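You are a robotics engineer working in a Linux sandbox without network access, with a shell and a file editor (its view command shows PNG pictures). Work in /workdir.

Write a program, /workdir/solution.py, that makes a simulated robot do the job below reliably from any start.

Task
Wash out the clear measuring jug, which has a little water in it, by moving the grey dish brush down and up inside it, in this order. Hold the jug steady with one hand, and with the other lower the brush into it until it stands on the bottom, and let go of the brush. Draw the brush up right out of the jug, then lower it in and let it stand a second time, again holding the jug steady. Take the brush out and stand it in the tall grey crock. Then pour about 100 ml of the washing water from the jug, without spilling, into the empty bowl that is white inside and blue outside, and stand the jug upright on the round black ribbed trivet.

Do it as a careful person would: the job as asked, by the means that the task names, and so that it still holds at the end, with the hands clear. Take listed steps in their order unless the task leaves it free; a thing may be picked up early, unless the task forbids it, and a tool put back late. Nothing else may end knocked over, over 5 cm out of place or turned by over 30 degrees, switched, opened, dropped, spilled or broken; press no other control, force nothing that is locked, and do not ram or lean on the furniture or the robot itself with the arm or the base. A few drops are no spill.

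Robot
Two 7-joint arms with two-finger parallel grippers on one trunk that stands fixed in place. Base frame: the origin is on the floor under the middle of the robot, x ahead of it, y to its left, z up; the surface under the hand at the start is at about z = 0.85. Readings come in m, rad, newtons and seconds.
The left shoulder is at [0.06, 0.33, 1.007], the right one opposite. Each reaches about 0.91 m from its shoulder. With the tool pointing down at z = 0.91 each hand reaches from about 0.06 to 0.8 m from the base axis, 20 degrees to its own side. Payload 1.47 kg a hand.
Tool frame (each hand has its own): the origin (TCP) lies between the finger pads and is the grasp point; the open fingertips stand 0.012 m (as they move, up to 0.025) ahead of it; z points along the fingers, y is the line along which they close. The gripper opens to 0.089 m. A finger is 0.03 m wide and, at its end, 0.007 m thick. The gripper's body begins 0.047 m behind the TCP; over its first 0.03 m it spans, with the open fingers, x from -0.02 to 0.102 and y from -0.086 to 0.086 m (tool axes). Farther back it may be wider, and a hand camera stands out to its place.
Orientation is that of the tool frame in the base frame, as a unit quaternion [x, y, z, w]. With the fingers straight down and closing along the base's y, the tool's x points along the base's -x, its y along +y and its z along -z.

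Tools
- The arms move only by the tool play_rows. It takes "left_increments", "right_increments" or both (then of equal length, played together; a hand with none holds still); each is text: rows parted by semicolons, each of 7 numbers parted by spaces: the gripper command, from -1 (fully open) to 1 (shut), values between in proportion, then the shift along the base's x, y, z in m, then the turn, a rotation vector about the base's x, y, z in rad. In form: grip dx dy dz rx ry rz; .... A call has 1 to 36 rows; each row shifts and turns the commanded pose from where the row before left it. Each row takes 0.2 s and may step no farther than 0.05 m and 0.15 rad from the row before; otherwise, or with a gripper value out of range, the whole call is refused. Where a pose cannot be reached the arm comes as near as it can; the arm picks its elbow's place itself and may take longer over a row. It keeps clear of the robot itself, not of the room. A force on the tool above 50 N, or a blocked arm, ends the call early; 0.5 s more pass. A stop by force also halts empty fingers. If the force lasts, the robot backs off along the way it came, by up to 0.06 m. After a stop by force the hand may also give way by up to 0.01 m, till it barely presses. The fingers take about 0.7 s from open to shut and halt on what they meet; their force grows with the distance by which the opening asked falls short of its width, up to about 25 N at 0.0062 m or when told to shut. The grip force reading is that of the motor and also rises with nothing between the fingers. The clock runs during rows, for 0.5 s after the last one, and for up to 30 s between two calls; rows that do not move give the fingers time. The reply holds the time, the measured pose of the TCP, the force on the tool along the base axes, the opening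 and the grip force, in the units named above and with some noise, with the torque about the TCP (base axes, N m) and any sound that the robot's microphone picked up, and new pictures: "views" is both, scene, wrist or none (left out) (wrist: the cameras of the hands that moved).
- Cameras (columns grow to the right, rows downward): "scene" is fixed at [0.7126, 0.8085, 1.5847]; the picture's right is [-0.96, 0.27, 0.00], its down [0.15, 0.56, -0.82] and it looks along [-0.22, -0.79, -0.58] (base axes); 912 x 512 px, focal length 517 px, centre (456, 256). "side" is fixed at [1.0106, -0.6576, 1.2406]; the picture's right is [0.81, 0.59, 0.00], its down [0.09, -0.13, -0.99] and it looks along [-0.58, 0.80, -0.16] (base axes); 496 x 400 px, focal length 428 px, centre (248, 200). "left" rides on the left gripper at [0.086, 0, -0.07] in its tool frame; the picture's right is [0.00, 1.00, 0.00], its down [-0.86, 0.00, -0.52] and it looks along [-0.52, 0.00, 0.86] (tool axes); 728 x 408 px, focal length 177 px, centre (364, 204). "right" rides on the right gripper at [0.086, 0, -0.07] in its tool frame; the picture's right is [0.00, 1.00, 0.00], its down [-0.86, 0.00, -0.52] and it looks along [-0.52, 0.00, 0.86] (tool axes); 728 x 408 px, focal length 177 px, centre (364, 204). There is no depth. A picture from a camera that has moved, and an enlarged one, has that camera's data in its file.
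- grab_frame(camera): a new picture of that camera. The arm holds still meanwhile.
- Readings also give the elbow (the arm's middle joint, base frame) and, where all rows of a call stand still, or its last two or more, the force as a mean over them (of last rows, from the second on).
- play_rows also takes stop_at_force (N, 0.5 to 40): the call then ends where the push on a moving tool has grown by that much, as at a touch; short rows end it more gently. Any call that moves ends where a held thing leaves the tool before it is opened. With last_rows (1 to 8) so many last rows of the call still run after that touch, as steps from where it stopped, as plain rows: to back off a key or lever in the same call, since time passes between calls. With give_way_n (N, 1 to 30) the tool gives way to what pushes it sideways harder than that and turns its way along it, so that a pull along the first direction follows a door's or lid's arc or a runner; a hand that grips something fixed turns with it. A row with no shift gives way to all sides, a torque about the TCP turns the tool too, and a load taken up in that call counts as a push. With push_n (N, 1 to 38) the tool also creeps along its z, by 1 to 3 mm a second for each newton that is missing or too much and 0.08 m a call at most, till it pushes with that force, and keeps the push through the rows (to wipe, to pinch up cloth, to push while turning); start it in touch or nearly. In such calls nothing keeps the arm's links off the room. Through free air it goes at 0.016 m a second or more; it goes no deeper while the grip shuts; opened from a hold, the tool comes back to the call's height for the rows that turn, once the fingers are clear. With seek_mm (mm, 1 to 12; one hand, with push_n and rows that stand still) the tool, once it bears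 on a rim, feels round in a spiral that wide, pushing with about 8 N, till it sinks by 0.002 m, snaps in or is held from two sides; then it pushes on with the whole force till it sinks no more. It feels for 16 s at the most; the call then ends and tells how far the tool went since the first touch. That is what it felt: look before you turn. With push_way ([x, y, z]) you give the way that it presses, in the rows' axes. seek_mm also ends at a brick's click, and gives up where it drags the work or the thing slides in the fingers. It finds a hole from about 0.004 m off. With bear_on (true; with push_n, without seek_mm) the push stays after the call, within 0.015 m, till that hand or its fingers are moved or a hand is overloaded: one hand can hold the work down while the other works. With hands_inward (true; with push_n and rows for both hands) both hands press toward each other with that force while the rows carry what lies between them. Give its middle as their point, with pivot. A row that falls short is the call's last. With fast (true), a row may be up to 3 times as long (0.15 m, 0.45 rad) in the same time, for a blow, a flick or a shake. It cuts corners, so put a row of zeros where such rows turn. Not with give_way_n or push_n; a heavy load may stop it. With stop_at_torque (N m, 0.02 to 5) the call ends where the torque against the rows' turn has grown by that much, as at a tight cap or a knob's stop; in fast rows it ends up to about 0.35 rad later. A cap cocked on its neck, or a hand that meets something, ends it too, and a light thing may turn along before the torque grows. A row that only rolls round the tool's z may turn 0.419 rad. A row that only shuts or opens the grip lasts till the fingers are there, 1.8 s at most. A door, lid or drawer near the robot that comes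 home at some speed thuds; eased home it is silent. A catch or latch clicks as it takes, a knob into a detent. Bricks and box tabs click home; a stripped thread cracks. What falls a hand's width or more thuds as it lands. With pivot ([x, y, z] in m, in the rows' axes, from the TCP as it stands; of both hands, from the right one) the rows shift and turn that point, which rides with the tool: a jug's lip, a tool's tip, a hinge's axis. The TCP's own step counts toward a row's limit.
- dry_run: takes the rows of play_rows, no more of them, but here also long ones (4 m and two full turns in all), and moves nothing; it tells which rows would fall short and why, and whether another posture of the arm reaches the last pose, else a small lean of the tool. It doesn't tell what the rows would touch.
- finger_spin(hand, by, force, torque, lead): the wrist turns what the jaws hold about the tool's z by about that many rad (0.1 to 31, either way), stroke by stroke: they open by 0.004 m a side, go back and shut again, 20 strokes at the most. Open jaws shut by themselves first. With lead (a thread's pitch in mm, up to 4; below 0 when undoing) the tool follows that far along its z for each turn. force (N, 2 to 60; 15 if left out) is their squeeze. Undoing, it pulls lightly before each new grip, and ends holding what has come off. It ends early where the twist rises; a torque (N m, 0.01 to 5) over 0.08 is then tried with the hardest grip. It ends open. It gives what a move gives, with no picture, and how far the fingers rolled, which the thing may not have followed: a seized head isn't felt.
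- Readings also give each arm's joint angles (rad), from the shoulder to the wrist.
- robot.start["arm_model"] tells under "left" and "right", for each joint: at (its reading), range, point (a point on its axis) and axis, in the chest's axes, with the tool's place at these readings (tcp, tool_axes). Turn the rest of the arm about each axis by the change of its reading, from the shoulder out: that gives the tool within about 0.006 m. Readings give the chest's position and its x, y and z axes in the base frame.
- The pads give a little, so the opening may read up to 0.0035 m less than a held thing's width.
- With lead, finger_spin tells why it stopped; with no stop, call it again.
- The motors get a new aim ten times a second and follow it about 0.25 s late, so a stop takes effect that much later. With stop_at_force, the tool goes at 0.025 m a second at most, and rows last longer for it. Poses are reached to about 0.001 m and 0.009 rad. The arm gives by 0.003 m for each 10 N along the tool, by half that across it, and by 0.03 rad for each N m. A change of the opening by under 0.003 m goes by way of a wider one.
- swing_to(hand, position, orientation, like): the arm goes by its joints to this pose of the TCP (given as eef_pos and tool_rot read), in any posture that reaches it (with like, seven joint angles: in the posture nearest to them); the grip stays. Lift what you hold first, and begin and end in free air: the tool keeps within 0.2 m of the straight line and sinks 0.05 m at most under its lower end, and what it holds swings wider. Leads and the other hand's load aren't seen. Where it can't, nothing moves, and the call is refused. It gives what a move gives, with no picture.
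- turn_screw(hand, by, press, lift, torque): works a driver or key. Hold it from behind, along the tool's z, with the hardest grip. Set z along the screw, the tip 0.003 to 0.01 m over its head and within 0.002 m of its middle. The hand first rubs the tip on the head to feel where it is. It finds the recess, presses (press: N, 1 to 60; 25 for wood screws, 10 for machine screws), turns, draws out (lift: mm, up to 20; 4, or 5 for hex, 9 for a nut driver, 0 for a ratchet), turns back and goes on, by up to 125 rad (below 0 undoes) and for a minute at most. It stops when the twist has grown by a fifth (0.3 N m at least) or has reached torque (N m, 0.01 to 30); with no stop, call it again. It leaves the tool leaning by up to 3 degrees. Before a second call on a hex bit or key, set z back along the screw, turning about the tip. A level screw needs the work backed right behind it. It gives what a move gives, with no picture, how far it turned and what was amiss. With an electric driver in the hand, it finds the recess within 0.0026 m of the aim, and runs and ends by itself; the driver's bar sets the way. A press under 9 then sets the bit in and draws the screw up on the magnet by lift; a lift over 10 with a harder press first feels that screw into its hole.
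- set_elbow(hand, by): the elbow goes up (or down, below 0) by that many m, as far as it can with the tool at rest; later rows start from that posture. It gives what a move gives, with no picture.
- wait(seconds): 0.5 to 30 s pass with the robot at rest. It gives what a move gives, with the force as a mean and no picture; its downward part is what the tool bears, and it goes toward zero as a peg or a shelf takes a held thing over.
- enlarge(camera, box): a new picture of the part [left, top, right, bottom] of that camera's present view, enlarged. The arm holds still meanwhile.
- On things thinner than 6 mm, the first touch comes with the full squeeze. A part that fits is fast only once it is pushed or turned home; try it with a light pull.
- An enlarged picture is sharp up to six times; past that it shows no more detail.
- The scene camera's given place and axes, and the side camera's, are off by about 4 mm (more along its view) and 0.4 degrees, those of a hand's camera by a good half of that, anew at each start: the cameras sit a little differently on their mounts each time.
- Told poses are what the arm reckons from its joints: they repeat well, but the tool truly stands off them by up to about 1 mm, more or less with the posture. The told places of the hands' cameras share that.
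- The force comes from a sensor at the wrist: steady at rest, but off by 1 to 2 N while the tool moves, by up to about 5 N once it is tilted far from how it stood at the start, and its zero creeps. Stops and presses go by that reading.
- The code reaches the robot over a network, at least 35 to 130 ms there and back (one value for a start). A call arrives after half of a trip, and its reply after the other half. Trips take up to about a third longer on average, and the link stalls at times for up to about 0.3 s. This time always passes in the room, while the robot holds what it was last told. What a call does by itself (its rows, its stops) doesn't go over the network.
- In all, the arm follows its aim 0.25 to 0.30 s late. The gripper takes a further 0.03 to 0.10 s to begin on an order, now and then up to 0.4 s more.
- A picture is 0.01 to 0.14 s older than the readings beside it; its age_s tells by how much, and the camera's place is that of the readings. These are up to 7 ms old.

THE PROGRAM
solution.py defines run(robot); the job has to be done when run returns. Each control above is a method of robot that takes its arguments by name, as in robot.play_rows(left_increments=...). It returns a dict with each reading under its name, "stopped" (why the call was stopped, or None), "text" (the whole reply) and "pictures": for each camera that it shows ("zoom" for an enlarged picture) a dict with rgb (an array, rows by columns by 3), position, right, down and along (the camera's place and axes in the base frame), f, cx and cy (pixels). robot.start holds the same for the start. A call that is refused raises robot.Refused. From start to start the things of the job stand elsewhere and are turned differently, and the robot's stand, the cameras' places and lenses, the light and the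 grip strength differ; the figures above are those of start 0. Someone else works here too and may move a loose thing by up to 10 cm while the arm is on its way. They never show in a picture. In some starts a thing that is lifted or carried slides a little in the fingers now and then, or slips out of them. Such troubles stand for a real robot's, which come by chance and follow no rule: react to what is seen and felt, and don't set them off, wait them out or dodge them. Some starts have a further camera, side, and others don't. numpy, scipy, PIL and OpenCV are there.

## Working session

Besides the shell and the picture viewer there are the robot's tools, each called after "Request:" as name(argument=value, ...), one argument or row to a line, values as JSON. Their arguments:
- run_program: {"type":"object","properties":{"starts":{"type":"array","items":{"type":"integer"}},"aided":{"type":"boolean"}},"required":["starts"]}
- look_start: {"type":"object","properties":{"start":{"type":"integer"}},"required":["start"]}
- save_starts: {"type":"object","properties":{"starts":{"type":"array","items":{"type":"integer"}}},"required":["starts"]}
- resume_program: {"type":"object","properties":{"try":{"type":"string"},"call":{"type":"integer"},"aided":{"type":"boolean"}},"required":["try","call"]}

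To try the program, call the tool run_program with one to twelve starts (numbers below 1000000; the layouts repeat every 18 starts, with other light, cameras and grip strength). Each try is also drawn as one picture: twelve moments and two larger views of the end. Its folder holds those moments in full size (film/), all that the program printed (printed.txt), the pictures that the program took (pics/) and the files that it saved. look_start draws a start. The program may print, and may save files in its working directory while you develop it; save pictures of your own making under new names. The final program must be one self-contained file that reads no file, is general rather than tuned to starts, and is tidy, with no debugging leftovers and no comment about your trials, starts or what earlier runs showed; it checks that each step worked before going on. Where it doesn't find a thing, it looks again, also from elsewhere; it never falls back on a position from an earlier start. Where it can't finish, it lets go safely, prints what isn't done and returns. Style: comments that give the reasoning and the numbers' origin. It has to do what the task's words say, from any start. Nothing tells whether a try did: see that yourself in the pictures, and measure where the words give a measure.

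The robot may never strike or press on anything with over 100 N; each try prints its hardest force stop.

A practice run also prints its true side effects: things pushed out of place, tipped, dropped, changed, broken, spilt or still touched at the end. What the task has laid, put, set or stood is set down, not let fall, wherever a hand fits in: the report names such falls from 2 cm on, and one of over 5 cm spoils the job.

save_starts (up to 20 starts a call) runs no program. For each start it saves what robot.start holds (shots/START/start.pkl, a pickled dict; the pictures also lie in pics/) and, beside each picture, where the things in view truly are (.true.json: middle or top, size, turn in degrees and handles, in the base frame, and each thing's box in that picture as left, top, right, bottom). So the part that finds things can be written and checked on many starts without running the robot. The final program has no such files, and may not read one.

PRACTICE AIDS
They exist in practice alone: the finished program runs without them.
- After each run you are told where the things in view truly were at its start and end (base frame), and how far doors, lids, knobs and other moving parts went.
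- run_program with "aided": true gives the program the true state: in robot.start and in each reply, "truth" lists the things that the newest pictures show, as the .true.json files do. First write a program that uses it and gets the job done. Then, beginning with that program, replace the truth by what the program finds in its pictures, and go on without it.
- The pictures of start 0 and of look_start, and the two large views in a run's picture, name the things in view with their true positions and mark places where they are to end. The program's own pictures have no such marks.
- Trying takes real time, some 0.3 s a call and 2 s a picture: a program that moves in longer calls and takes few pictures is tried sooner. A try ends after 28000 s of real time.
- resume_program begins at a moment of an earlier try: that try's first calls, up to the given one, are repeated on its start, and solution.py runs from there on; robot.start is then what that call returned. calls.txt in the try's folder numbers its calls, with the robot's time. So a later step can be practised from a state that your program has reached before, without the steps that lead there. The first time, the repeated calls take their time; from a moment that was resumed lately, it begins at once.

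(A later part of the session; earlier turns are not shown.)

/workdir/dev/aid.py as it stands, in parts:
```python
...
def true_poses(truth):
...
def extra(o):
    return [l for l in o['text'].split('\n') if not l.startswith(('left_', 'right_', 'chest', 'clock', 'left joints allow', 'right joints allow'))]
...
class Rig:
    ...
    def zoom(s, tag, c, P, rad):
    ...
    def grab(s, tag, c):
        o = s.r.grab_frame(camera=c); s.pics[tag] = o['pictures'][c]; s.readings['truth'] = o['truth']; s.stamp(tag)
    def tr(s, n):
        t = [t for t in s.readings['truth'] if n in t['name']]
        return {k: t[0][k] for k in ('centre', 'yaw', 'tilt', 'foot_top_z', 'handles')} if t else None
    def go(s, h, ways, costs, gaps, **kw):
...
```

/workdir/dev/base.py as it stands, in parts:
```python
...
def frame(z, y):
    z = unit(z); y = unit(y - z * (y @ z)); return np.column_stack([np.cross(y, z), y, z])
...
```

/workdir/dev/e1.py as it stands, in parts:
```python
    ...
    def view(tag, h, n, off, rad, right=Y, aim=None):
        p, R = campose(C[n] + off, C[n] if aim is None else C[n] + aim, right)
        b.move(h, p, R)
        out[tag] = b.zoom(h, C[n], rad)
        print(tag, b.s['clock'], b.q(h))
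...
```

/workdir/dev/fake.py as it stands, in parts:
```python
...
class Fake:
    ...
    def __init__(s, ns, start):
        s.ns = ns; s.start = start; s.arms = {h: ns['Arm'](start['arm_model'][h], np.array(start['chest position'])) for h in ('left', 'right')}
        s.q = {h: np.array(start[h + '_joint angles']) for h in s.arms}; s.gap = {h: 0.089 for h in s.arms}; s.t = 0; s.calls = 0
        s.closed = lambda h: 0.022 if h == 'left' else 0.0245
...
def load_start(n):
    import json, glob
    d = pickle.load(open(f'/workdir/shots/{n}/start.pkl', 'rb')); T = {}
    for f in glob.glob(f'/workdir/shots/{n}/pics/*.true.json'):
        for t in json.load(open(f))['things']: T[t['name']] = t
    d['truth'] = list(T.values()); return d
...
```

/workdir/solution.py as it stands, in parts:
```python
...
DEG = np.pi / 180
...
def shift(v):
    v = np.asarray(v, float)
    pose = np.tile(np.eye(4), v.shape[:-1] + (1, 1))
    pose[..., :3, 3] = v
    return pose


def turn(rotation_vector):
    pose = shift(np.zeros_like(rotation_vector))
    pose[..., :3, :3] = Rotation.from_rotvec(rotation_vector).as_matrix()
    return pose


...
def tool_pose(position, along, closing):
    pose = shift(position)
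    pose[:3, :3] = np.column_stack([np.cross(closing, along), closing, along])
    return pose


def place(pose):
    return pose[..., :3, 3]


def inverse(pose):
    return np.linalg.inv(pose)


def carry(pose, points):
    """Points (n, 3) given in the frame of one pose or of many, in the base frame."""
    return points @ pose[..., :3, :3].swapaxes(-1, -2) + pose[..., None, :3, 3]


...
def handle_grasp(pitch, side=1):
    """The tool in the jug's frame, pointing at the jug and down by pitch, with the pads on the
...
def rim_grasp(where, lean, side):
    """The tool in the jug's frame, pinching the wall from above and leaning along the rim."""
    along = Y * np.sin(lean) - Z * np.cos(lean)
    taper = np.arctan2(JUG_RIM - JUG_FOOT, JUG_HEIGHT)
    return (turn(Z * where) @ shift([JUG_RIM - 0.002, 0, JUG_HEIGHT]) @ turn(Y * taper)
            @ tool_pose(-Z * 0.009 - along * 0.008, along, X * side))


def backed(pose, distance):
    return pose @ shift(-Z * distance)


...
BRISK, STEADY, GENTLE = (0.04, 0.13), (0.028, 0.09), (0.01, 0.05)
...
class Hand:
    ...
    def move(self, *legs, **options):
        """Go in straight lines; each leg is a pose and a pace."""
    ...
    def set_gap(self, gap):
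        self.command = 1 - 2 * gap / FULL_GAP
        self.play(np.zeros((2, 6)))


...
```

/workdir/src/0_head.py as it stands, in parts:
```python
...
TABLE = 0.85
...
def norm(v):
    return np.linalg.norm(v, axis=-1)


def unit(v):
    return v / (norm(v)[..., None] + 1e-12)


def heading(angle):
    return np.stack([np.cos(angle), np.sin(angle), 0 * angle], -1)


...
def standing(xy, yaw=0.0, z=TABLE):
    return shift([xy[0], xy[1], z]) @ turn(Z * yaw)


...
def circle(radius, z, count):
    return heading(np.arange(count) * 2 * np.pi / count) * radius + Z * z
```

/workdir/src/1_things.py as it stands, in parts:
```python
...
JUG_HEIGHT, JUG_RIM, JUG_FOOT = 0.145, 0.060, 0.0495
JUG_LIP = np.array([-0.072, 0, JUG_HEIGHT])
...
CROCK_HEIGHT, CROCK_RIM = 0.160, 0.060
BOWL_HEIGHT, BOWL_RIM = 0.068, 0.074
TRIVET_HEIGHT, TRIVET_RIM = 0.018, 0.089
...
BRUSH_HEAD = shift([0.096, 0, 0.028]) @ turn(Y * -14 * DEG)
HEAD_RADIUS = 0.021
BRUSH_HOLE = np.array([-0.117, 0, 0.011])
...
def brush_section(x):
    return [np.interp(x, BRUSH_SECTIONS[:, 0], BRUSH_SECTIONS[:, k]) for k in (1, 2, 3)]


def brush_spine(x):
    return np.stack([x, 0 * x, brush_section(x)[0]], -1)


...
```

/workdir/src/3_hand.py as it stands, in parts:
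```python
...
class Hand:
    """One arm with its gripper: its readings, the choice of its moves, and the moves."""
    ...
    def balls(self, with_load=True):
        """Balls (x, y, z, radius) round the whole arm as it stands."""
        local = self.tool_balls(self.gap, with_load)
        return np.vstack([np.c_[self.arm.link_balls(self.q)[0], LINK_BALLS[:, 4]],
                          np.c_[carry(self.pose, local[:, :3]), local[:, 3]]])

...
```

```bash
cd /workdir; ls runs; for d in runs/00[56]*; do echo $d; sed -e "s/'foot_top_z'/z/; s/, 'handles.*//; s/'//g" $d/printed.txt; done
```

```text
002_start8
003_start8
004_start9
005_start8
005_start9
runs/005_start8
plan left (np.int64(18), array([ 0.934,  0.146, -0.417,  1.817, -0.804,  1.009, -1.683]), np.float64(0.6064241614562746)) cpu 0.4 got [ 0.935  0.148 -0.417  1.815 -0.806  1.014 -1.681] 1.6 4.0
rim gap 0.0072 28.1 [0.2, 0.3, 0.7]
    held model [0.578 0.199 0.923] {centre: [0.575, 0.195, 0.923], yaw: 177.0, tilt: 1, z: [0.849, 0.997]
rim lifted 13.9 [0.35, 0.05, -2.3] 0.07 [-0.15, -0.02, 0.02] tilt 0.52 0.0072 []
    lifted model [0.579 0.2   0.952] {centre: [0.576, 0.196, 0.953], yaw: 176.0, tilt: 1, z: [0.879, 1.028]
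    after model [0.577 0.2   0.993] {centre: [0.576, 0.195, 0.922], yaw: 175.0, tilt: 0, z: [0.85, 0.995]
plan left (np.int64(1), array([ 0.818,  0.13 , -0.478,  1.631, -0.006,  1.364, -0.44 ]), np.float64(0.2992479773037784)) cpu 0.6 got [ 0.766  0.127 -0.421  1.63  -0.016  1.367 -0.435] 17.8 21.6
rim gap 0.0056 26.9 [0.7, 0.3, 0.3]
    held model [0.576 0.195 0.922] {centre: [0.575, 0.195, 0.923], yaw: 176.0, tilt: 0, z: [0.85, 0.995]
rim lifted 31.3 [0.17, 0.01, -2.88] 0.02 [-0.11, 0.14, 0.0] tilt 0.41 0.0056 []
    lifted model [0.575 0.195 0.952] {centre: [0.573, 0.194, 0.952], yaw: 176.0, tilt: 0, z: [0.879, 1.026]
    after model [0.575 0.195 0.992] {centre: [0.574, 0.195, 0.922], yaw: 177.0, tilt: 0, z: [0.85, 0.995]
plan left (np.int64(36), array([ 1.006, -0.897, -0.612,  2.921, -1.851,  0.705,  1.729]), np.float64(2.468827241891025)) cpu 1.5 got [ 0.984 -0.885 -0.597  2.92  -1.852  0.684  1.735] 34.9 40.5
empty 43.1 [0.01, 1.39, 0.77] -0.02 [-0.1, 0.09, -0.18] tilt 59.78 0.04 []
finger force 27.5
lifted 51.0 [0.09, 1.38, -2.13] 0.08 [-0.07, 0.35, -0.17] tilt 0.41 0.0216 []
    lifted model [0.574 0.195 1.032] {centre: [0.574, 0.195, 1.032], yaw: 177.0, tilt: 1, z: [0.958, 1.105]
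over 56.8 [0.94, -0.26, -2.67] 0.24 [-0.23, 0.23, 0.14] tilt 0.09 0.0216 []
tilt 60 61.6 [0.14, 0.02, -3.07] 0.19 [-0.03, 0.04, 0.0] tilt 60.19 0.0216 []
tilt 60 64.2 [0.12, 0.05, -3.07] 0.21 [-0.04, 0.03, 0.0] tilt 60.19 0.0216 []
     model [0.306 0.427 1.019] {centre: [0.306, 0.427, 1.018], yaw: -120.0, tilt: 60, z: [0.907, 1.13]
tilt 68 68.0 [0.14, 0.19, -3.17] 0.23 [0.0, 0.02, -0.01] tilt 67.89 0.0216 []
tilt 68 70.6 [0.19, 0.23, -3.15] 0.25 [-0.05, 0.05, -0.01] tilt 67.89 0.0216 []
     model [0.309 0.433 1.022] {centre: [0.309, 0.432, 1.021], yaw: -121.0, tilt: 68, z: [0.914, 1.129]
tilt 72 73.6 [0.05, 0.35, -3.06] 0.26 [-0.04, 0.03, 0.0] tilt 72.13 0.0216 []
tilt 72 76.2 [0.08, 0.35, -2.99] 0.22 [-0.04, 0.0, 0.0] tilt 72.13 0.0216 []
     model [0.311 0.437 1.022] {centre: [0.311, 0.436, 1.022], yaw: -120.0, tilt: 72, z: [0.917, 1.126]
tilt 75 79.0 [0.03, 0.37, -2.96] 0.36 [-0.03, 0.02, -0.01] tilt 75.20 0.0216 []
tilt 75 81.6 [0.0, 0.32, -2.9] 0.35 [-0.03, -0.01, 0.0] tilt 75.20 0.0216 []
     model [0.312 0.439 1.022] {centre: [0.313, 0.438, 1.022], yaw: -120.0, tilt: 75, z: [0.92, 1.124]
tilt 78 84.5 [-0.03, 0.54, -2.65] 0.25 [-0.06, -0.01, 0.01] tilt 78.33 0.0216 []
tilt 78 87.1 [-0.04, 0.51, -2.62] 0.15 [-0.05, 0.01, 0.0] tilt 78.33 0.0216 []
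     model [0.315 0.442 1.023] {centre: [0.315, 0.441, 1.022], yaw: -122.0, tilt: 78, z: [0.923, 1.122]
tilt 80 89.8 [-0.08, 0.59, -2.6] 0.33 [-0.09, -0.01, 0.02] tilt 80.07 0.0216 []
tilt 80 92.3 [-0.12, 0.6, -2.55] 0.3 [-0.05, 0.01, 0.0] tilt 80.07 0.0216 []
     model [0.315 0.445 1.023] {centre: [0.315, 0.444, 1.023], yaw: -119.0, tilt: 80, z: [0.925, 1.121]
tilt 82 95.2 [-0.21, 0.56, -2.55] 0.52 [-0.1, -0.02, 0.02] tilt 82.48 0.0216 []
tilt 82 97.8 [-0.17, 0.57, -2.53] 0.44 [-0.09, -0.04, 0.03] tilt 82.48 0.0216 []
     model [0.317 0.447 1.026] {centre: [0.318, 0.446, 1.026], yaw: -120.0, tilt: 83, z: [0.93, 1.121]
tilt 85 100.6 [-0.17, 0.68, -2.44] 0.12 [-0.08, -0.02, 0.03] tilt 85.00 0.0216 []
tilt 85 103.2 [-0.24, 0.67, -2.39] 0.12 [-0.1, -0.02, 0.03] tilt 85.06 0.0216 []
     model [0.319 0.45  1.03 ] {centre: [0.319, 0.45, 1.029], yaw: -123.0, tilt: 85, z: [0.937, 1.122]
tilt 95 107.2 [-0.29, 1.11, -2.55] 0.37 [-0.13, -0.02, 0.05] tilt 94.89 0.0216 []
tilt 95 109.8 [-0.3, 1.09, -2.54] 0.38 [-0.13, -0.02, 0.05] tilt 94.89 0.0216 []
     model [0.326 0.463 1.042] {centre: [0.326, 0.463, 1.042], yaw: 62.0, tilt: 95, z: [0.949, 1.135]
back 82 113.8 [-0.13, 0.78, -2.32] 0.3 [-0.11, -0.02, 0.03] tilt 82.51 0.0216 []
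back 78 117.2 [-0.1, 0.46, -2.18] 0.03 [-0.06, 0.0, -0.01] tilt 77.95 0.0216 []
back 72 121.0 [-0.08, 0.43, -2.09] 0.3 [-0.06, -0.02, 0.0] tilt 72.25 0.0216 []
back 60 124.8 [0.11, 0.09, -1.8] 0.25 [-0.04, 0.0, 0.0] tilt 60.16 0.0216 []
over 130.4 [0.76, -0.3, -1.49] 0.05 [-0.13, 0.16, 0.11] tilt 0.07 0.0216 []
stopped in row 10 (left hand): the force on the tool changed by as much as was asked; the commanded pose now lies on the rows line, as far along as the tool got
down 140.3 [-0.17, 1.81, 0.73] 0.17 [-0.05, -0.01, -0.21] tilt 0.27 0.0216 []
    down model [0.807 0.288 0.941] {centre: [0.807, 0.287, 0.941], yaw: 150.0, tilt: 0, z: [0.868, 1.014]
    end model [0.755 0.319 0.975] {centre: [0.807, 0.287, 0.94], yaw: 150.0, tilt: 0, z: [0.868, 1.013]
end 145.9 [-0.31, 1.74, 0.43] 0.09 [-0.09, 0.05, -0.19] tilt 0.20 0.0888 []
runs/005_start9
plan left (np.int64(18), array([ 1.404, -0.981, -1.272,  2.346, -0.256,  0.852, -1.081]), np.float64(1.2902431762493225)) cpu 2.4 got [ 1.398 -0.967 -1.272  2.349 -0.236  0.848 -1.1  ] 1.6 6.2
empty 8.8 [0.39, -0.15, -0.62] 0.01 [-0.05, 0.04, -0.04] tilt 135.06 0.0889 []
finger force 21.6
lifted 16.9 [0.37, -0.24, -3.45] 0.49 [0.1, 0.05, -0.03] tilt 0.08 0.022 []
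    lifted model [0.514 0.103 1.032] {centre: [0.51, 0.123, 0.985], yaw: 100.0, tilt: 38, z: [0.874, 1.095]
over 23.6 [0.45, -0.02, -3.3] 0.22 [0.08, 0.1, -0.04] tilt 0.20 0.022 [heard: crash]
tilt 60 28.3 [-0.03, 0.01, -1.43] 0.15 [-0.05, -0.04, -0.01] tilt 59.84 0.022 []
tilt 60 30.9 [-0.01, 0.05, -1.35] 0.15 [-0.08, -0.06, 0.0] tilt 59.84 0.022 []
     model [0.312 0.561 1.019] {centre: [0.281, 0.615, 1.016], yaw: -58.0, tilt: 105, z: [0.913, 1.119]
tilt 68 34.7 [-0.28, 0.03, -1.4] 0.14 [-0.1, -0.07, -0.01] tilt 68.05 0.022 []
tilt 68 37.3 [-0.26, -0.01, -1.49] 0.1 [-0.07, -0.07, -0.01] tilt 68.05 0.022 []
     model [0.315 0.557 1.02 ] {centre: [0.284, 0.61, 1.026], yaw: -58.0, tilt: 113, z: [0.917, 1.135]
tilt 72 40.2 [-0.22, 0.06, -1.55] 0.04 [-0.12, -0.09, -0.02] tilt 71.81 0.022 []
tilt 72 42.8 [-0.25, 0.07, -1.52] 0.03 [-0.11, -0.09, -0.02] tilt 71.81 0.022 []
     model [0.318 0.553 1.022] {centre: [0.287, 0.605, 1.032], yaw: -59.0, tilt: 117, z: [0.921, 1.142]
tilt 75 45.5 [-0.25, 0.17, -1.37] 0.03 [-0.13, -0.11, -0.03] tilt 74.87 0.022 []
tilt 75 48.2 [-0.2, 0.1, -1.41] -0.04 [-0.13, -0.1, -0.02] tilt 74.87 0.022 []
     model [0.319 0.55  1.022] {centre: [0.288, 0.602, 1.035], yaw: -59.0, tilt: 120, z: [0.923, 1.147]
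tilt 78 51.0 [-0.36, 0.17, -1.42] 0.0 [-0.11, -0.1, -0.03] tilt 78.06 0.022 []
tilt 78 53.6 [-0.36, 0.15, -1.37] 0.15 [-0.14, -0.11, -0.02] tilt 78.06 0.022 []
     model [0.32  0.547 1.023] {centre: [0.29, 0.599, 1.039], yaw: -59.0, tilt: 123, z: [0.927, 1.152]
tilt 80 56.1 [-0.47, 0.21, -1.39] -0.03 [-0.16, -0.1, -0.02] tilt 79.70 0.022 []
tilt 80 58.7 [-0.45, 0.32, -1.37] 0.0 [-0.16, -0.13, -0.03] tilt 79.70 0.022 []
     model [0.321 0.544 1.022] {centre: [0.292, 0.595, 1.04], yaw: -59.0, tilt: 125, z: [0.927, 1.154]
tilt 82 61.4 [-0.38, 0.13, -1.4] 0.24 [-0.14, -0.13, -0.04] tilt 82.32 0.022 []
tilt 82 64.0 [-0.4, 0.16, -1.42] 0.17 [-0.12, -0.11, -0.04] tilt 82.32 0.022 []
     model [0.322 0.543 1.025] {centre: [0.293, 0.593, 1.046], yaw: -59.0, tilt: 128, z: [0.933, 1.16]
tilt 85 66.7 [-0.36, 0.15, -1.3] 0.12 [-0.14, -0.11, -0.03] tilt 84.85 0.022 []
tilt 85 69.3 [-0.4, 0.14, -1.4] 0.09 [-0.18, -0.13, -0.03] tilt 84.85 0.022 []
     model [0.326 0.539 1.03 ] {centre: [0.297, 0.588, 1.053], yaw: -60.0, tilt: 130, z: [0.94, 1.166]
tilt 95 73.4 [-0.5, 0.41, -1.39] 0.02 [-0.19, -0.13, -0.03] tilt 94.98 0.022 []
tilt 95 75.9 [-0.46, 0.41, -1.38] 0.0 [-0.2, -0.12, -0.02] tilt 94.98 0.022 []
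     model [0.332 0.525 1.042] {centre: [0.306, 0.57, 1.075], yaw: -59.0, tilt: 140, z: [0.964, 1.187]
back 82 79.8 [-0.42, 0.2, -1.38] 0.18 [-0.14, -0.13, -0.04] tilt 82.16 0.022 []
back 78 83.1 [-0.33, 0.27, -1.44] 0.11 [-0.14, -0.07, 0.0] tilt 77.87 0.022 []
back 72 86.7 [-0.2, -0.09, -1.35] 0.33 [-0.08, -0.06, 0.0] tilt 72.00 0.022 []
back 60 90.5 [-0.09, -0.03, -1.58] 0.23 [-0.03, -0.05, -0.01] tilt 59.98 0.022 []
over 96.0 [0.52, 0.09, -1.92] -0.05 [0.03, 0.09, -0.08] tilt 0.24 0.022 []
down 105.9 [0.51, 0.25, -1.39] 0.1 [0.09, 0.0, -0.05] tilt 0.48 0.0143 []
    down model [0.738 0.247 0.931] {centre: [0.633, 0.226, 0.924], yaw: 63.0, tilt: 80, z: [0.819, 1.03]
    end model [0.695 0.272 0.98 ] {centre: [0.629, 0.203, 0.912], yaw: 39.0, tilt: 86, z: [0.81, 1.014]
end 111.2 [0.62, 0.15, -0.1] 0.24 [-0.02, 0.1, -0.07] tilt 0.43 0.0889 []
```

```bash
cd /workdir
cat > dev/e4.py <<'EOF'
def run(robot):
    g = Rig(robot)
    try: work(robot, g)
    except Exception: print(g.readings['text']); raise
    finally: pickle.dump(g.pics, open('e.pkl', 'wb'))
def work(robot, g):
    L, R, T = g.L, g.R, g.things
    def rep(tag):
        J = L.pose @ L.hold; t = g.tr('jug')
        print('  ', tag, g.readings['clock'], L.gap, g.readings['left_finger_force'], np.round((t['centre'] - carry(J, np.array([[0.0145, 0, 0.0725]]))[0]) * 1000), t['yaw'], 'tilt', t['tilt'], '%.0f' % (np.arccos(min(1, J[2, 2])) / DEG), *extra(g.readings))
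    R.move((shift([0, -0.2, 0]) @ R.pose, BRISK))
    def wall(p, z):
        along = -X * np.cos(p) - Z * np.sin(p); G = tool_pose(np.array([0.0495 + 0.0105 * z / 0.145, 0, z]), along, Y)
        return G @ shift([-0.015, 0, -0.025])
    tests = [('rim45', [rim_grasp(w * 45 * DEG, -w * 45 * DEG, s) for w in (-1, 1) for s in (-1, 1)], 0.04, 0, True),
             ('h45', [handle_grasp(45 * DEG)], 0.06, 0, False), ('h30', [handle_grasp(30 * DEG)], 0.06, 0, False),
             ('wall65', [wall(65 * DEG, 0.106)], 0.05, 0, False),
             ('side', [tool_pose(np.array([0.095, s * 0.016, 0.10]), -Y * s * np.cos(0.2) - Z * np.sin(0.2), X * f) for s in (-1, 1) for f in (-1, 1)], 0.026, 0, False)]
    for name, Gs, gap, shut, tilt in tests:
        J0 = T['jug'] = true_poses(g.readings['truth'])['jug']
        ways = []
        for G in Gs:
            H = J0 @ G; w = [shift(Z * 0.06) @ H if 'rim' in name else backed(H, 0.05), H, shift(Z * 0.025) @ H]
            if tilt: w += [shift(Z * 0.12) @ H, J0 @ shift(Z * 0.2) @ turn(Y * -60 * DEG) @ shift(-Z * 0.07) @ G]
            ways.append(w)
        k = g.go(L, ways, [0] * len(ways), [gap] + [0.0] * (len(w) - 1), near=('jug', 'counter'))
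        if k is None: continue
        w = ways[k]; print(name)
        L.set_gap(gap); L.move((w[1], GENTLE)); L.hold = inverse(L.pose) @ J0; rep('open'); L.set_gap(shut); rep('held')
        L.move((w[2], GENTLE)); rep('lifted')
        if name in ('side', 'wall65'): g.zoom(name, 'scene', place(L.pose), 0.12)
        if tilt:
            L.move((w[3], STEADY)); rep('high'); g.grab(name, 'left'); L.move((w[4], STEADY)); rep('tilted'); L.move((w[3], STEADY), (w[2], STEADY)); rep('back')
        L.move((w[1], GENTLE)); L.set_gap(gap); L.move((w[0], STEADY))
EOF
sed -i "s/print('plan', h.name, res.*/print('plan', h.name, res[0], '%.2f' % res[2])/" dev/aid.py
cat src/[0-3]*.py dev/aid.py dev/e4.py > solution.py; python3 dev/fake.py 9 | grep -vE "^  "
```

```text
plan left 3 2.13
rim45
plan left 0 0.38
h45
plan left 0 0.19
h30
plan left 0 1.27
wall65
NO PLAN
time 53.46490828750346 39
```

```bash
cd /workdir && python3 - <<'EOF'
s=open('dev/e4.py').read()
s=s.replace("        k = g.go(L, ways","        if name == 'side': T['jug'] = J0 @ shift(-X * 0.018)\n        k = g.go(L, ways")
open('dev/e4.py','w').write(s)
EOF
cat src/[0-3]*.py dev/aid.py dev/e4.py > solution.py; python3 dev/fake.py 9 | tail -6
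```

```text
wall65
   open 48.06490828750342 0.050000199999999995 20 [ 0.  0. -0.] 101.0 tilt 0 0 
   held 49.06490828750343 0.022 20 [ 0.  0. -0.] 101.0 tilt 0 0 
   lifted 50.26490828750344 0.022 20 [  0.  -0. -25.] 101.0 tilt 0 0 
NO PLAN
time 53.46490828750346 39
```

Request:
run_program(
  starts=[9],
  aided=true,
)

```text
start 9: the program ran to its end; ended at 56 s after 40 calls; force stops 0; side effects: none; picture: runs/006_start9/film.png
truly, at the start (base frame, m): measuring jug middle [0.515, 0.103, 0.922], turned 101.0 degrees; dish brush middle [0.366, -0.139, 0.87], turned -78.0 degrees; utensil crock middle [0.575, -0.159, 0.93], turned -58.0 degrees; cereal bowl middle [0.373, 0.457, 0.884], turned -20.0 degrees; trivet top [0.751, 0.239, 0.868], turned 121.0 degrees
truly, at the end (base frame, m): measuring jug middle [0.513, 0.102, 0.922], turned 98.0 degrees; dish brush middle [0.366, -0.139, 0.87], turned -78.0 degrees; utensil crock middle [0.575, -0.159, 0.93], turned -58.0 degrees; cereal bowl middle [0.373, 0.457, 0.884], turned -20.0 degrees; trivet top [0.751, 0.239, 0.868], turned 121.0 degrees; trivet middle [0.751, 0.239, 0.859], turned 121.0 degrees; wooden bowl middle [0.83, -0.05, 0.882], turned -90.0 degrees
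plan left 3 2.04
rim45
   open 7.3 0.0395 0.0 [ 0. -0. -0.] 101.0 tilt 0 0
   held 8.7 0.008 22.3 [-2. -1.  1.] 99.0 tilt 1 0
   lifted 9.8 0.0084 21.7 [-2. -1.  1.] 99.0 tilt 1 0
   high 11.2 0.0084 21.8 [-1. -1.  1.] 99.0 tilt 1 0
   tilted 14.4 0.0084 21.6 [-2. -2. -0.] 96.0 tilt 59 59
   back 18.2 0.0084 22.2 [-2. -2.  1.] 99.0 tilt 1 1
plan left 0 0.38
h45
   open 26.8 0.0595 0.0 [ 0.  0. -0.] 98.0 tilt 0 0
   held 28.2 0.022 21.9 [ 0.  0. -1.] 99.0 tilt 0 0
   lifted 29.4 0.022 22.7 [ -0.   2. -16.] 98.0 tilt 11 0
plan left 0 0.18
h30
   open 37.9 0.0595 0.0 [ 0.  0. -1.] 98.0 tilt 0 0
   held 39.2 0.0217 22.4 [-0.  0.  1.] 98.0 tilt 0 0
   lifted 40.4 0.0217 21.8 [-1.  0. -1.] 98.0 tilt 0 0
plan left 0 1.26
wall65
   open 49.7 0.0504 0.0 [ 0.  0. -0.] 98.0 tilt 0 0
   held 51.0 0.0217 21.7 [ 0. -0. -1.] 98.0 tilt 0 0
   lifted 52.2 0.0217 21.9 [-0.  1. -3.] 98.0 tilt 2 0
NO PLAN
```

```bash
cd /workdir
cat > src/4_eyes.py <<'EOF'
# ---------------------------------------------------------------------------------------------
# Seeing
# ---------------------------------------------------------------------------------------------

CELL = 0.0025   # of the maps that are searched: about one pixel of the plain pictures
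WORKSPACE = np.array([[0.12, -0.6], [1.05, 0.72]])   # as far as the arms reach over the counter
WATER_HEIGHT, WATER_RADIUS = 0.020, 0.0485


def edge_field(image, valid):
    """The direction of the edge at each pixel as (cos 2a, sin 2a), so that light on dark and dark
    on light count alike. Its length nears 1 where the edge stands out from the grain, however
    faint it is, and random texture averages to 0."""
    image = cv2.GaussianBlur(np.log(image.astype(np.float32) + 20), (0, 0), 0.8)
    dx, dy = cv2.Scharr(image, -1, 1, 0), cv2.Scharr(image, -1, 0, 1)
    xx, yy, xy = (dx * dx).sum(2), (dy * dy).sum(2), (dx * dy).sum(2)
    grain = 3 * np.median((xx + yy)[valid]) + 0.01 if valid.any() else 1
    return np.dstack([yy - xx, -2 * xy]) * (valid / (xx + yy + grain))[..., None]


def doubled(direction):
    x, y = np.moveaxis(unit(direction), -1, 0)
    return np.stack([x * x - y * y, 2 * x * y], -1)


def sample(image, pixels):
    return cv2.remap(image, pixels.astype(np.float32), None, cv2.INTER_LINEAR)


class View:
    """A picture with its camera. blockers are clouds of points whose hulls hide what is behind."""

    def __init__(self, camera, picture, blockers, correction):
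        self.camera, self.rgb, self.f = camera, picture["rgb"], picture["f"]
        self.eye = np.array(picture["position"])
        self.axes = np.array([picture[k] for k in ("right", "down", "along")]) @ correction.T
        self.centre = np.array([picture["cx"], picture["cy"]]) - 0.5
        self.open = np.ones(self.rgb.shape[:2], np.float32)
        for cloud in blockers:
            cloud = cloud[(cloud - self.eye) @ self.axes[2] > 0.01]
            if len(cloud) > 2:
                cv2.fillConvexPoly(self.open, cv2.convexHull(self.pixels(cloud).astype(np.int32)), 0)
        self.fields = {}

    def pixels(self, points):
        local = (points - self.eye) @ self.axes.T
        return self.centre + self.f * local[..., :2] / np.maximum(local[..., 2:], 1e-3)

    def pixel_size(self, point):
        return max((point - self.eye) @ self.axes[2], 0.05) / self.f

    def error(self, point):
        """How far off this camera may place a point on a level plane, from its given errors."""
        reach = norm(point - self.eye)
        error = np.hypot(0.004, 0.4 * DEG * reach) * (1 if self.camera == "scene" else 0.55)
        return np.hypot(error, self.pixel_size(point)) * reach / max(self.eye[2] - point[2], 0.02)

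    def field(self, blur):
        blur = 2 ** int(np.clip(np.round(np.log2(blur)), 0, 4))
        if not self.fields:
            self.fields[0] = edge_field(self.rgb, self.open > 0)
        if blur not in self.fields:
            self.fields[blur] = cv2.GaussianBlur(self.fields[0], (0, 0), blur) * np.sqrt(blur)
        return self.fields[blur]

    def shown(self, points):
        return sample(self.open, self.pixels(points)[None])[0] > 0.99

    def match(self, outline, poses, blur=1):
        """For each pose, how well the outline lies on edges: 1 at best, 0 by chance."""
        points, tangents = outline[:, :3], outline[:, 3:]
        pixels = self.pixels(carry(poses, points))
        directions = doubled(self.pixels(carry(poses, points + 0.001 * tangents)) - pixels)
        return (sample(self.field(blur), pixels) * directions).sum(-1).mean(-1)

    def colours(self, points):
        """The logarithms of red, green and blue at those of the points that are in sight."""
        return np.log(sample(self.rgb, self.pixels(points)[None])[0] + 5.0)[self.shown(points)]


# An outline is an array of points with their tangents, in the thing's frame, as it is seen from
# a camera at the place "eye" in that frame.

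def loop(points):
    return np.c_[points, unit(np.roll(points, -1, 0) - np.roll(points, 1, 0))]


def ring(radius, z, count=60):
    return loop(circle(radius, z, count))


def flanks(spine, width, thickness, eye):
    """Both edges of a bar that runs in the x-z plane, with elliptic sections of these half axes."""
    tangent = unit(np.gradient(spine, axis=0))
    a = Y * np.reshape(width, (-1, 1))
    b = np.cross(tangent, Y) * np.reshape(thickness, (-1, 1))
    across = np.cross(tangent, spine - eye)
    share = unit(np.c_[(a * across).sum(1), (b * across).sum(1)])
    edges = [spine + side * (a * share[:, :1] + b * share[:, 1:]) for side in (-1, 1)]
    return np.vstack([np.c_[edge, unit(np.gradient(edge, axis=0))] for edge in edges])


def sides(foot, rim, height, eye):
    radius = np.linspace(foot, rim, 16)
    return flanks(np.linspace(0.005, height - 0.005, 16)[:, None] * Z, radius, radius, eye)


def jug_rim():
    """The spout is drawn out of the round rim over about 25 degrees to each side."""
    angle = np.linspace(-np.pi, np.pi, 72, endpoint=False)
    spout = (-JUG_LIP[0] - JUG_RIM) * np.exp(-((np.pi - abs(angle)) / (16 * DEG)) ** 2)
    return loop(heading(angle) * (JUG_RIM - 0.0007 + spout)[:, None] + Z * (JUG_HEIGHT - 0.0005))


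def jug_handle(eye):
    bend = np.linspace(0, np.pi / 2, 7)
    x = np.r_[np.linspace(0.062, 0.078, 5), 0.081 + 0.0145 * np.sin(bend),
              np.linspace(0.0955, 0.094, 16)]
    z = np.r_[np.full(5, 0.1325), 0.118 + 0.0145 * np.cos(bend), np.linspace(0.113, 0.033, 16)]
    return flanks(np.c_[x, 0 * x, z], 0.011, 0.0045, eye)


def jug_body(eye):
    return np.vstack([ring(WATER_RADIUS, WATER_HEIGHT), ring(JUG_RIM - 0.0007, JUG_HEIGHT),
                      sides(JUG_FOOT, JUG_RIM, JUG_HEIGHT, eye)])


def jug_outline(eye):
    return np.vstack([ring(WATER_RADIUS, WATER_HEIGHT), jug_rim(), jug_handle(eye),
                      sides(JUG_FOOT, JUG_RIM, JUG_HEIGHT, eye)])


def crock_outline(eye):
    foot = ring(CROCK_RIM - 0.003, 0.002, 40)
    return np.vstack([ring(CROCK_RIM, CROCK_HEIGHT - 0.002),
                      ring(CROCK_RIM - 0.006, CROCK_HEIGHT - 0.001, 30),
                      sides(CROCK_RIM - 0.002, CROCK_RIM, CROCK_HEIGHT, eye),
                      foot[foot[:, :2] @ eye[:2] > CROCK_RIM ** 2]])


def brush_outline(eye):
    x = np.linspace(-0.113, 0.072, 30)
    _, width, thickness = brush_section(x)
    # The tail is half an ellipsoid.
    half_axes = np.array([0.011, width[0], thickness[0]])
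    towards = unit((eye - brush_spine(x[0])) / half_axes)
    facing = tool_pose(np.zeros(3), towards, unit(np.cross(towards, [1, 0.01, 0.2])))
    tail = loop(carry(facing, circle(1, 0, 20)) * half_axes + brush_spine(x[0]))
    head = loop(carry(BRUSH_HEAD, circle(HEAD_RADIUS, 0.002, 24)))
    return np.vstack([flanks(brush_spine(x), width, thickness, eye), tail[tail[:, 0] < x[0] + 0.002],
                      head[head[:, 0] > 0.079], loop(circle(0.0038, 0, 8) + BRUSH_HOLE)])


OUTLINES = {
    "jug": jug_outline, "crock": crock_outline, "brush": brush_outline,
    "bowl": lambda eye: ring(BOWL_RIM - 0.001, BOWL_HEIGHT - 0.001),
    "trivet": lambda eye: np.vstack([ring(TRIVET_RIM, TRIVET_HEIGHT - 0.003),
                                     ring(TRIVET_RIM - 0.009, TRIVET_HEIGHT, 30)])}

# The nearly level parts of the outlines, by which the things are searched for.
PATTERNS = {
    "jug": [ring(WATER_RADIUS, WATER_HEIGHT, 120), ring(JUG_RIM, JUG_HEIGHT, 120)],
    "crock": [ring(CROCK_RIM - 0.001, CROCK_HEIGHT, 120)],
    "bowl": [ring(BOWL_RIM - 0.001, BOWL_HEIGHT, 120)],
    "trivet": [ring(TRIVET_RIM, TRIVET_HEIGHT - 0.003, 120)],
    "brush": [brush_outline(Z)]}


def candidates(name, views, box, count):
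    """The likeliest poses of a thing on the counter within a box. Each picture is laid flat on
    the plane of each pattern, where the pattern has the same shape wherever the thing stands."""
    reach = int(0.135 / CELL)
    xs, ys = (np.arange(low - reach * CELL, high + reach * CELL, CELL) for low, high in box.T)
    grid = np.dstack([*np.meshgrid(xs, ys), np.zeros((len(ys), len(xs)))])
    yaws = np.arange(0, 360, 4) * DEG if name == "brush" else [0.0]
    votes = np.zeros((len(yaws), len(ys), len(xs)), np.float32)
    for view, pattern in itertools.product(views, PATTERNS[name]):
        pixels = view.pixels(grid + Z * (TABLE + pattern[:, 2].mean()))
        shrink = CELL / view.pixel_size(np.r_[box.mean(0), TABLE])
        flat = sample(cv2.GaussianBlur(view.rgb, (0, 0), min(0.3 * shrink, 2)), pixels)
        valid = cv2.erode(sample(view.open, pixels), np.ones((5, 5))) > 0.99
        field = cv2.split(cv2.GaussianBlur(edge_field(flat, valid), (0, 0), 0.7))
        # Each camera's votes are spread by its error, so that those of several cameras meet.
        spread = np.ones((9, 9) if view.camera == "scene" else (5, 5))
        for k, yaw in enumerate(yaws):
            spin = turn(Z * yaw)[:2, :3].T
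            column, row = np.round(pattern[:, :3] @ spin / CELL).astype(int).T + reach
            kernel = np.zeros((2 * reach + 1, 2 * reach + 1, 2), np.float32)
            np.add.at(kernel, (row, column), doubled(pattern[:, 3:] @ spin) / len(pattern))
            vote = sum(cv2.filter2D(field[c], -1, kernel[..., c].copy()) for c in (0, 1))
            votes[k] += cv2.dilate(vote, spread) + 0.1 * vote
    votes = votes[:, reach:-reach, reach:-reach]
    best, grid, poses = votes.max(0), grid[reach:-reach, reach:-reach], []
    for _ in range(count):
        row, column = np.unravel_index(best.argmax(), best.shape)
        poses.append(standing(grid[row, column], yaws[votes[:, row, column].argmax()]))
        best[norm(grid - grid[row, column]) < 0.04] = -np.inf
    return poses


def fit(views, outline, pose, spread, pivot=np.zeros(3), rounds=10):
    """The pose near the given one in which the outline matches best, and that match. spread is
    the doubt about the three shifts and three turns (about pivot) in the thing's frame. Random
    poses are drawn ever closer round the best ones, on edges that are blurred ever less."""
    random = np.random.default_rng(0)
    free = np.flatnonzero(spread)
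    mean, scatter = np.zeros(len(free)), np.eye(len(free))

    def posed(draws):
        change = np.zeros((len(draws), 6))
        change[:, free] = draws * np.array(spread)[free]
        return pose @ shift(pivot + change[:, :3]) @ turn(change[:, 3:]) @ shift(-pivot)

    for blur in np.geomspace(0.5 * max(spread[:3]), 0.0002, rounds):
        draws = random.multivariate_normal(mean, scatter, 45 * len(free))
        draws[0] = mean
        poses = posed(draws)
        scores = np.mean([view.match(outline(carry(inverse(poses[0]), view.eye[None])[0]), poses,
                                     blur / view.pixel_size(place(pose))) for view in views], 0)
        # What the pictures leave open stays where it was expected.
        order = np.argsort(0.004 * norm(draws) ** 2 - scores)
        best = draws[order[:len(order) // 7]]
        mean, scatter = best.mean(0), 0.8 * np.cov(best.T) + 0.25 * scatter
    return poses[order[0]], scores[order[0]]


def disc(radius, z):
    return np.vstack([circle(radius * part, z, 24) for part in (0.25, 0.5, 0.75, 1)])


def tint(name, view, pose):
    """Brightness, redness and blueness of a thing, as logarithms of the ratio to the counter
    round it, so that the light and the camera's colour cast cancel."""
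    inside = {"jug": disc(0.04, WATER_HEIGHT), "crock": disc(0.055, CROCK_HEIGHT),
              "bowl": disc(0.06, BOWL_HEIGHT), "trivet": disc(0.08, TRIVET_HEIGHT),
              "brush": brush_spine(np.linspace(-0.1, 0.1, 40))}[name]
    own = view.colours(carry(pose, inside))
    around = view.colours(carry(pose, np.vstack([circle(r, 0, 40) for r in (0.11, 0.14, 0.17)])))
    if min(len(own), len(around)) < 15:
        return None
    # The counter is the greyer half of what lies round the thing.
    colourful = np.ptp(around, axis=1)
    red, green, blue = (own - np.median(around[colourful <= np.median(colourful)], 0)).mean(0)
    return green, red - green, blue - green


EOF
cat > dev/v1.py <<'EOF'
import sys,time; sys.path.insert(0,'/workdir/dev')
from fake import load_start
import glob
exec(''.join(open(f).read() for f in sorted(glob.glob('/workdir/src/[0-4]*.py')))+open('/workdir/dev/aid.py').read())
SPH=np.vstack([circle(np.cos(a),np.sin(a),10) for a in np.linspace(-1.3,1.3,6)])
def views_of(d):
    H={h:Hand(None,h,d,{}) for h in('left','right')}; V=[]
    for c in('scene','left','right'):
        bl=[]
        for h in H:
            b=H[h].balls()
            if h==c: b=b[norm(b[:,:3]-d['pictures'][c]['position'])>0.05]
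            bl+=[x[:3]+SPH*x[3] for x in b]
        V.append(View(c,d['pictures'][c],bl,np.eye(3)))
    return V
if __name__=='__main__':
  rows=[]
  for s in range(int(sys.argv[1]),int(sys.argv[2])):
    d=load_start(s); T=true_poses(d['truth']); V=views_of(d); t=time.time(); line=''
    for n in T:
        C=candidates(n,V,WORKSPACE,4)
        if n=='brush': C+=[C[0]@turn(Z*np.pi)]
        for k,c in enumerate(C):
            good=norm(place(c)-place(T[n]))<0.025 and (n!='brush' or c[:3,0]@T[n][:3,0]>0.9); R=[]
            for v in V:
                o=jug_body if n=='jug' else OUTLINES[n]
                p,sc=fit([v],o,c,[.007,.007,0,0,0,.05*(n=='brush')])
                R.append((sc,v.shown(carry(p,o(carry(inverse(p),v.eye[None])[0])[:,:3])).mean(),tint(n,v,p),(place(p)-place(T[n]))[:2],v.error(place(p))))
            rows.append((s,n,k,good,R))
            if good: line+=f' {n}:{k}'
    print(s,line,'%.1f'%(time.time()-t),flush=True)
  pickle.dump(rows,open(f'/tmp/v1_{sys.argv[1]}.pkl','wb'))
EOF
export OMP_NUM_THREADS=1; python3 dev/v1.py 0 9 & python3 dev/v1.py 9 18; wait
```

```text
0  jug:1 brush:0 crock:0 bowl:0 trivet:0 8.6
9  jug:0 crock:0 bowl:0 trivet:0 8.6
10  jug:0 crock:0 bowl:0 trivet:0 8.2
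1  jug:1 brush:0 crock:0 bowl:0 trivet:0 8.4
11  jug:0 brush:0 crock:0 bowl:0 trivet:0 8.3
2  jug:0 brush:1 crock:0 bowl:0 trivet:0 8.4
12  jug:0 brush:1 crock:0 bowl:0 trivet:0 8.5
3  jug:0 brush:1 crock:0 bowl:0 trivet:0 8.7
13  jug:1 brush:3 crock:0 bowl:0 trivet:0 8.3
4  jug:1 brush:1 crock:0 bowl:0 trivet:0 8.7
14  jug:0 crock:0 bowl:0 trivet:0 8.3
5  jug:0 brush:0 crock:0 bowl:0 trivet:0 8.4
15  jug:0 brush:0 crock:0 bowl:0 trivet:0 8.4
6  jug:0 brush:0 crock:0 bowl:0 trivet:0 8.8
16  jug:0 brush:3 crock:0 bowl:0 trivet:0 8.1
7  jug:1 brush:0 crock:0 bowl:0 trivet:0 8.4
17  jug:1 brush:1 crock:0 bowl:0 trivet:0 8.2
8  jug:0 brush:0 crock:0 bowl:0 trivet:0 8.2
```

Request:
save_starts(
  starts=[18,19,20,21,22,23,24,25,26,27,28,29,30,31,32,33,34,35,36,37],
)

```text
shots/18: start.pkl, pics/000_scene.true.json, pics/000_right.true.json, pics/000_left.true.json, pics/000_side.true.json
shots/19: start.pkl, pics/000_scene.true.json, pics/000_right.true.json, pics/000_left.true.json, pics/000_side.true.json
shots/20: start.pkl, pics/000_scene.true.json, pics/000_right.true.json, pics/000_left.true.json, pics/000_side.true.json
shots/21: start.pkl, pics/000_scene.true.json, pics/000_right.true.json, pics/000_left.true.json, pics/000_side.true.json
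shots/22: start.pkl, pics/000_scene.true.json, pics/000_right.true.json, pics/000_left.true.json, pics/000_side.true.json
shots/23: start.pkl, pics/000_scene.true.json, pics/000_right.true.json, pics/000_left.true.json, pics/000_side.true.json
shots/24: start.pkl, pics/000_scene.true.json, pics/000_right.true.json, pics/000_left.true.json, pics/000_side.true.json
shots/25: start.pkl, pics/000_scene.true.json, pics/000_right.true.json, pics/000_left.true.json, pics/000_side.true.json
shots/26: start.pkl, pics/000_scene.true.json, pics/000_right.true.json, pics/000_left.true.json, pics/000_side.true.json
shots/27: start.pkl, pics/000_scene.true.json, pics/000_right.true.json, pics/000_left.true.json, pics/000_side.true.json
shots/28: start.pkl, pics/000_scene.true.json, pics/000_right.true.json, pics/000_left.true.json, pics/000_side.true.json
shots/29: start.pkl, pics/000_scene.true.json, pics/000_right.true.json, pics/000_left.true.json, pics/000_side.true.json
shots/30: start.pkl, pics/000_scene.true.json, pics/000_right.true.json, pics/000_left.true.json, pics/000_side.true.json
shots/31: start.pkl, pics/000_scene.true.json, pics/000_right.true.json, pics/000_left.true.json, pics/000_side.true.json
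shots/32: start.pkl, pics/000_scene.true.json, pics/000_right.true.json, pics/000_left.true.json, pics/000_side.true.json
shots/33: start.pkl, pics/000_scene.true.json, pics/000_right.true.json, pics/000_left.true.json, pics/000_side.true.json
shots/34: start.pkl, pics/000_scene.true.json, pics/000_right.true.json, pics/000_left.true.json, pics/000_side.true.json
shots/35: start.pkl, pics/000_scene.true.json, pics/000_right.true.json, pics/000_left.true.json, pics/000_side.true.json
shots/36: start.pkl, pics/000_scene.true.json, pics/000_right.true.json, pics/000_left.true.json, pics/000_side.true.json
shots/37: start.pkl, pics/000_scene.true.json, pics/000_right.true.json, pics/000_left.true.json, pics/000_side.true.json
```

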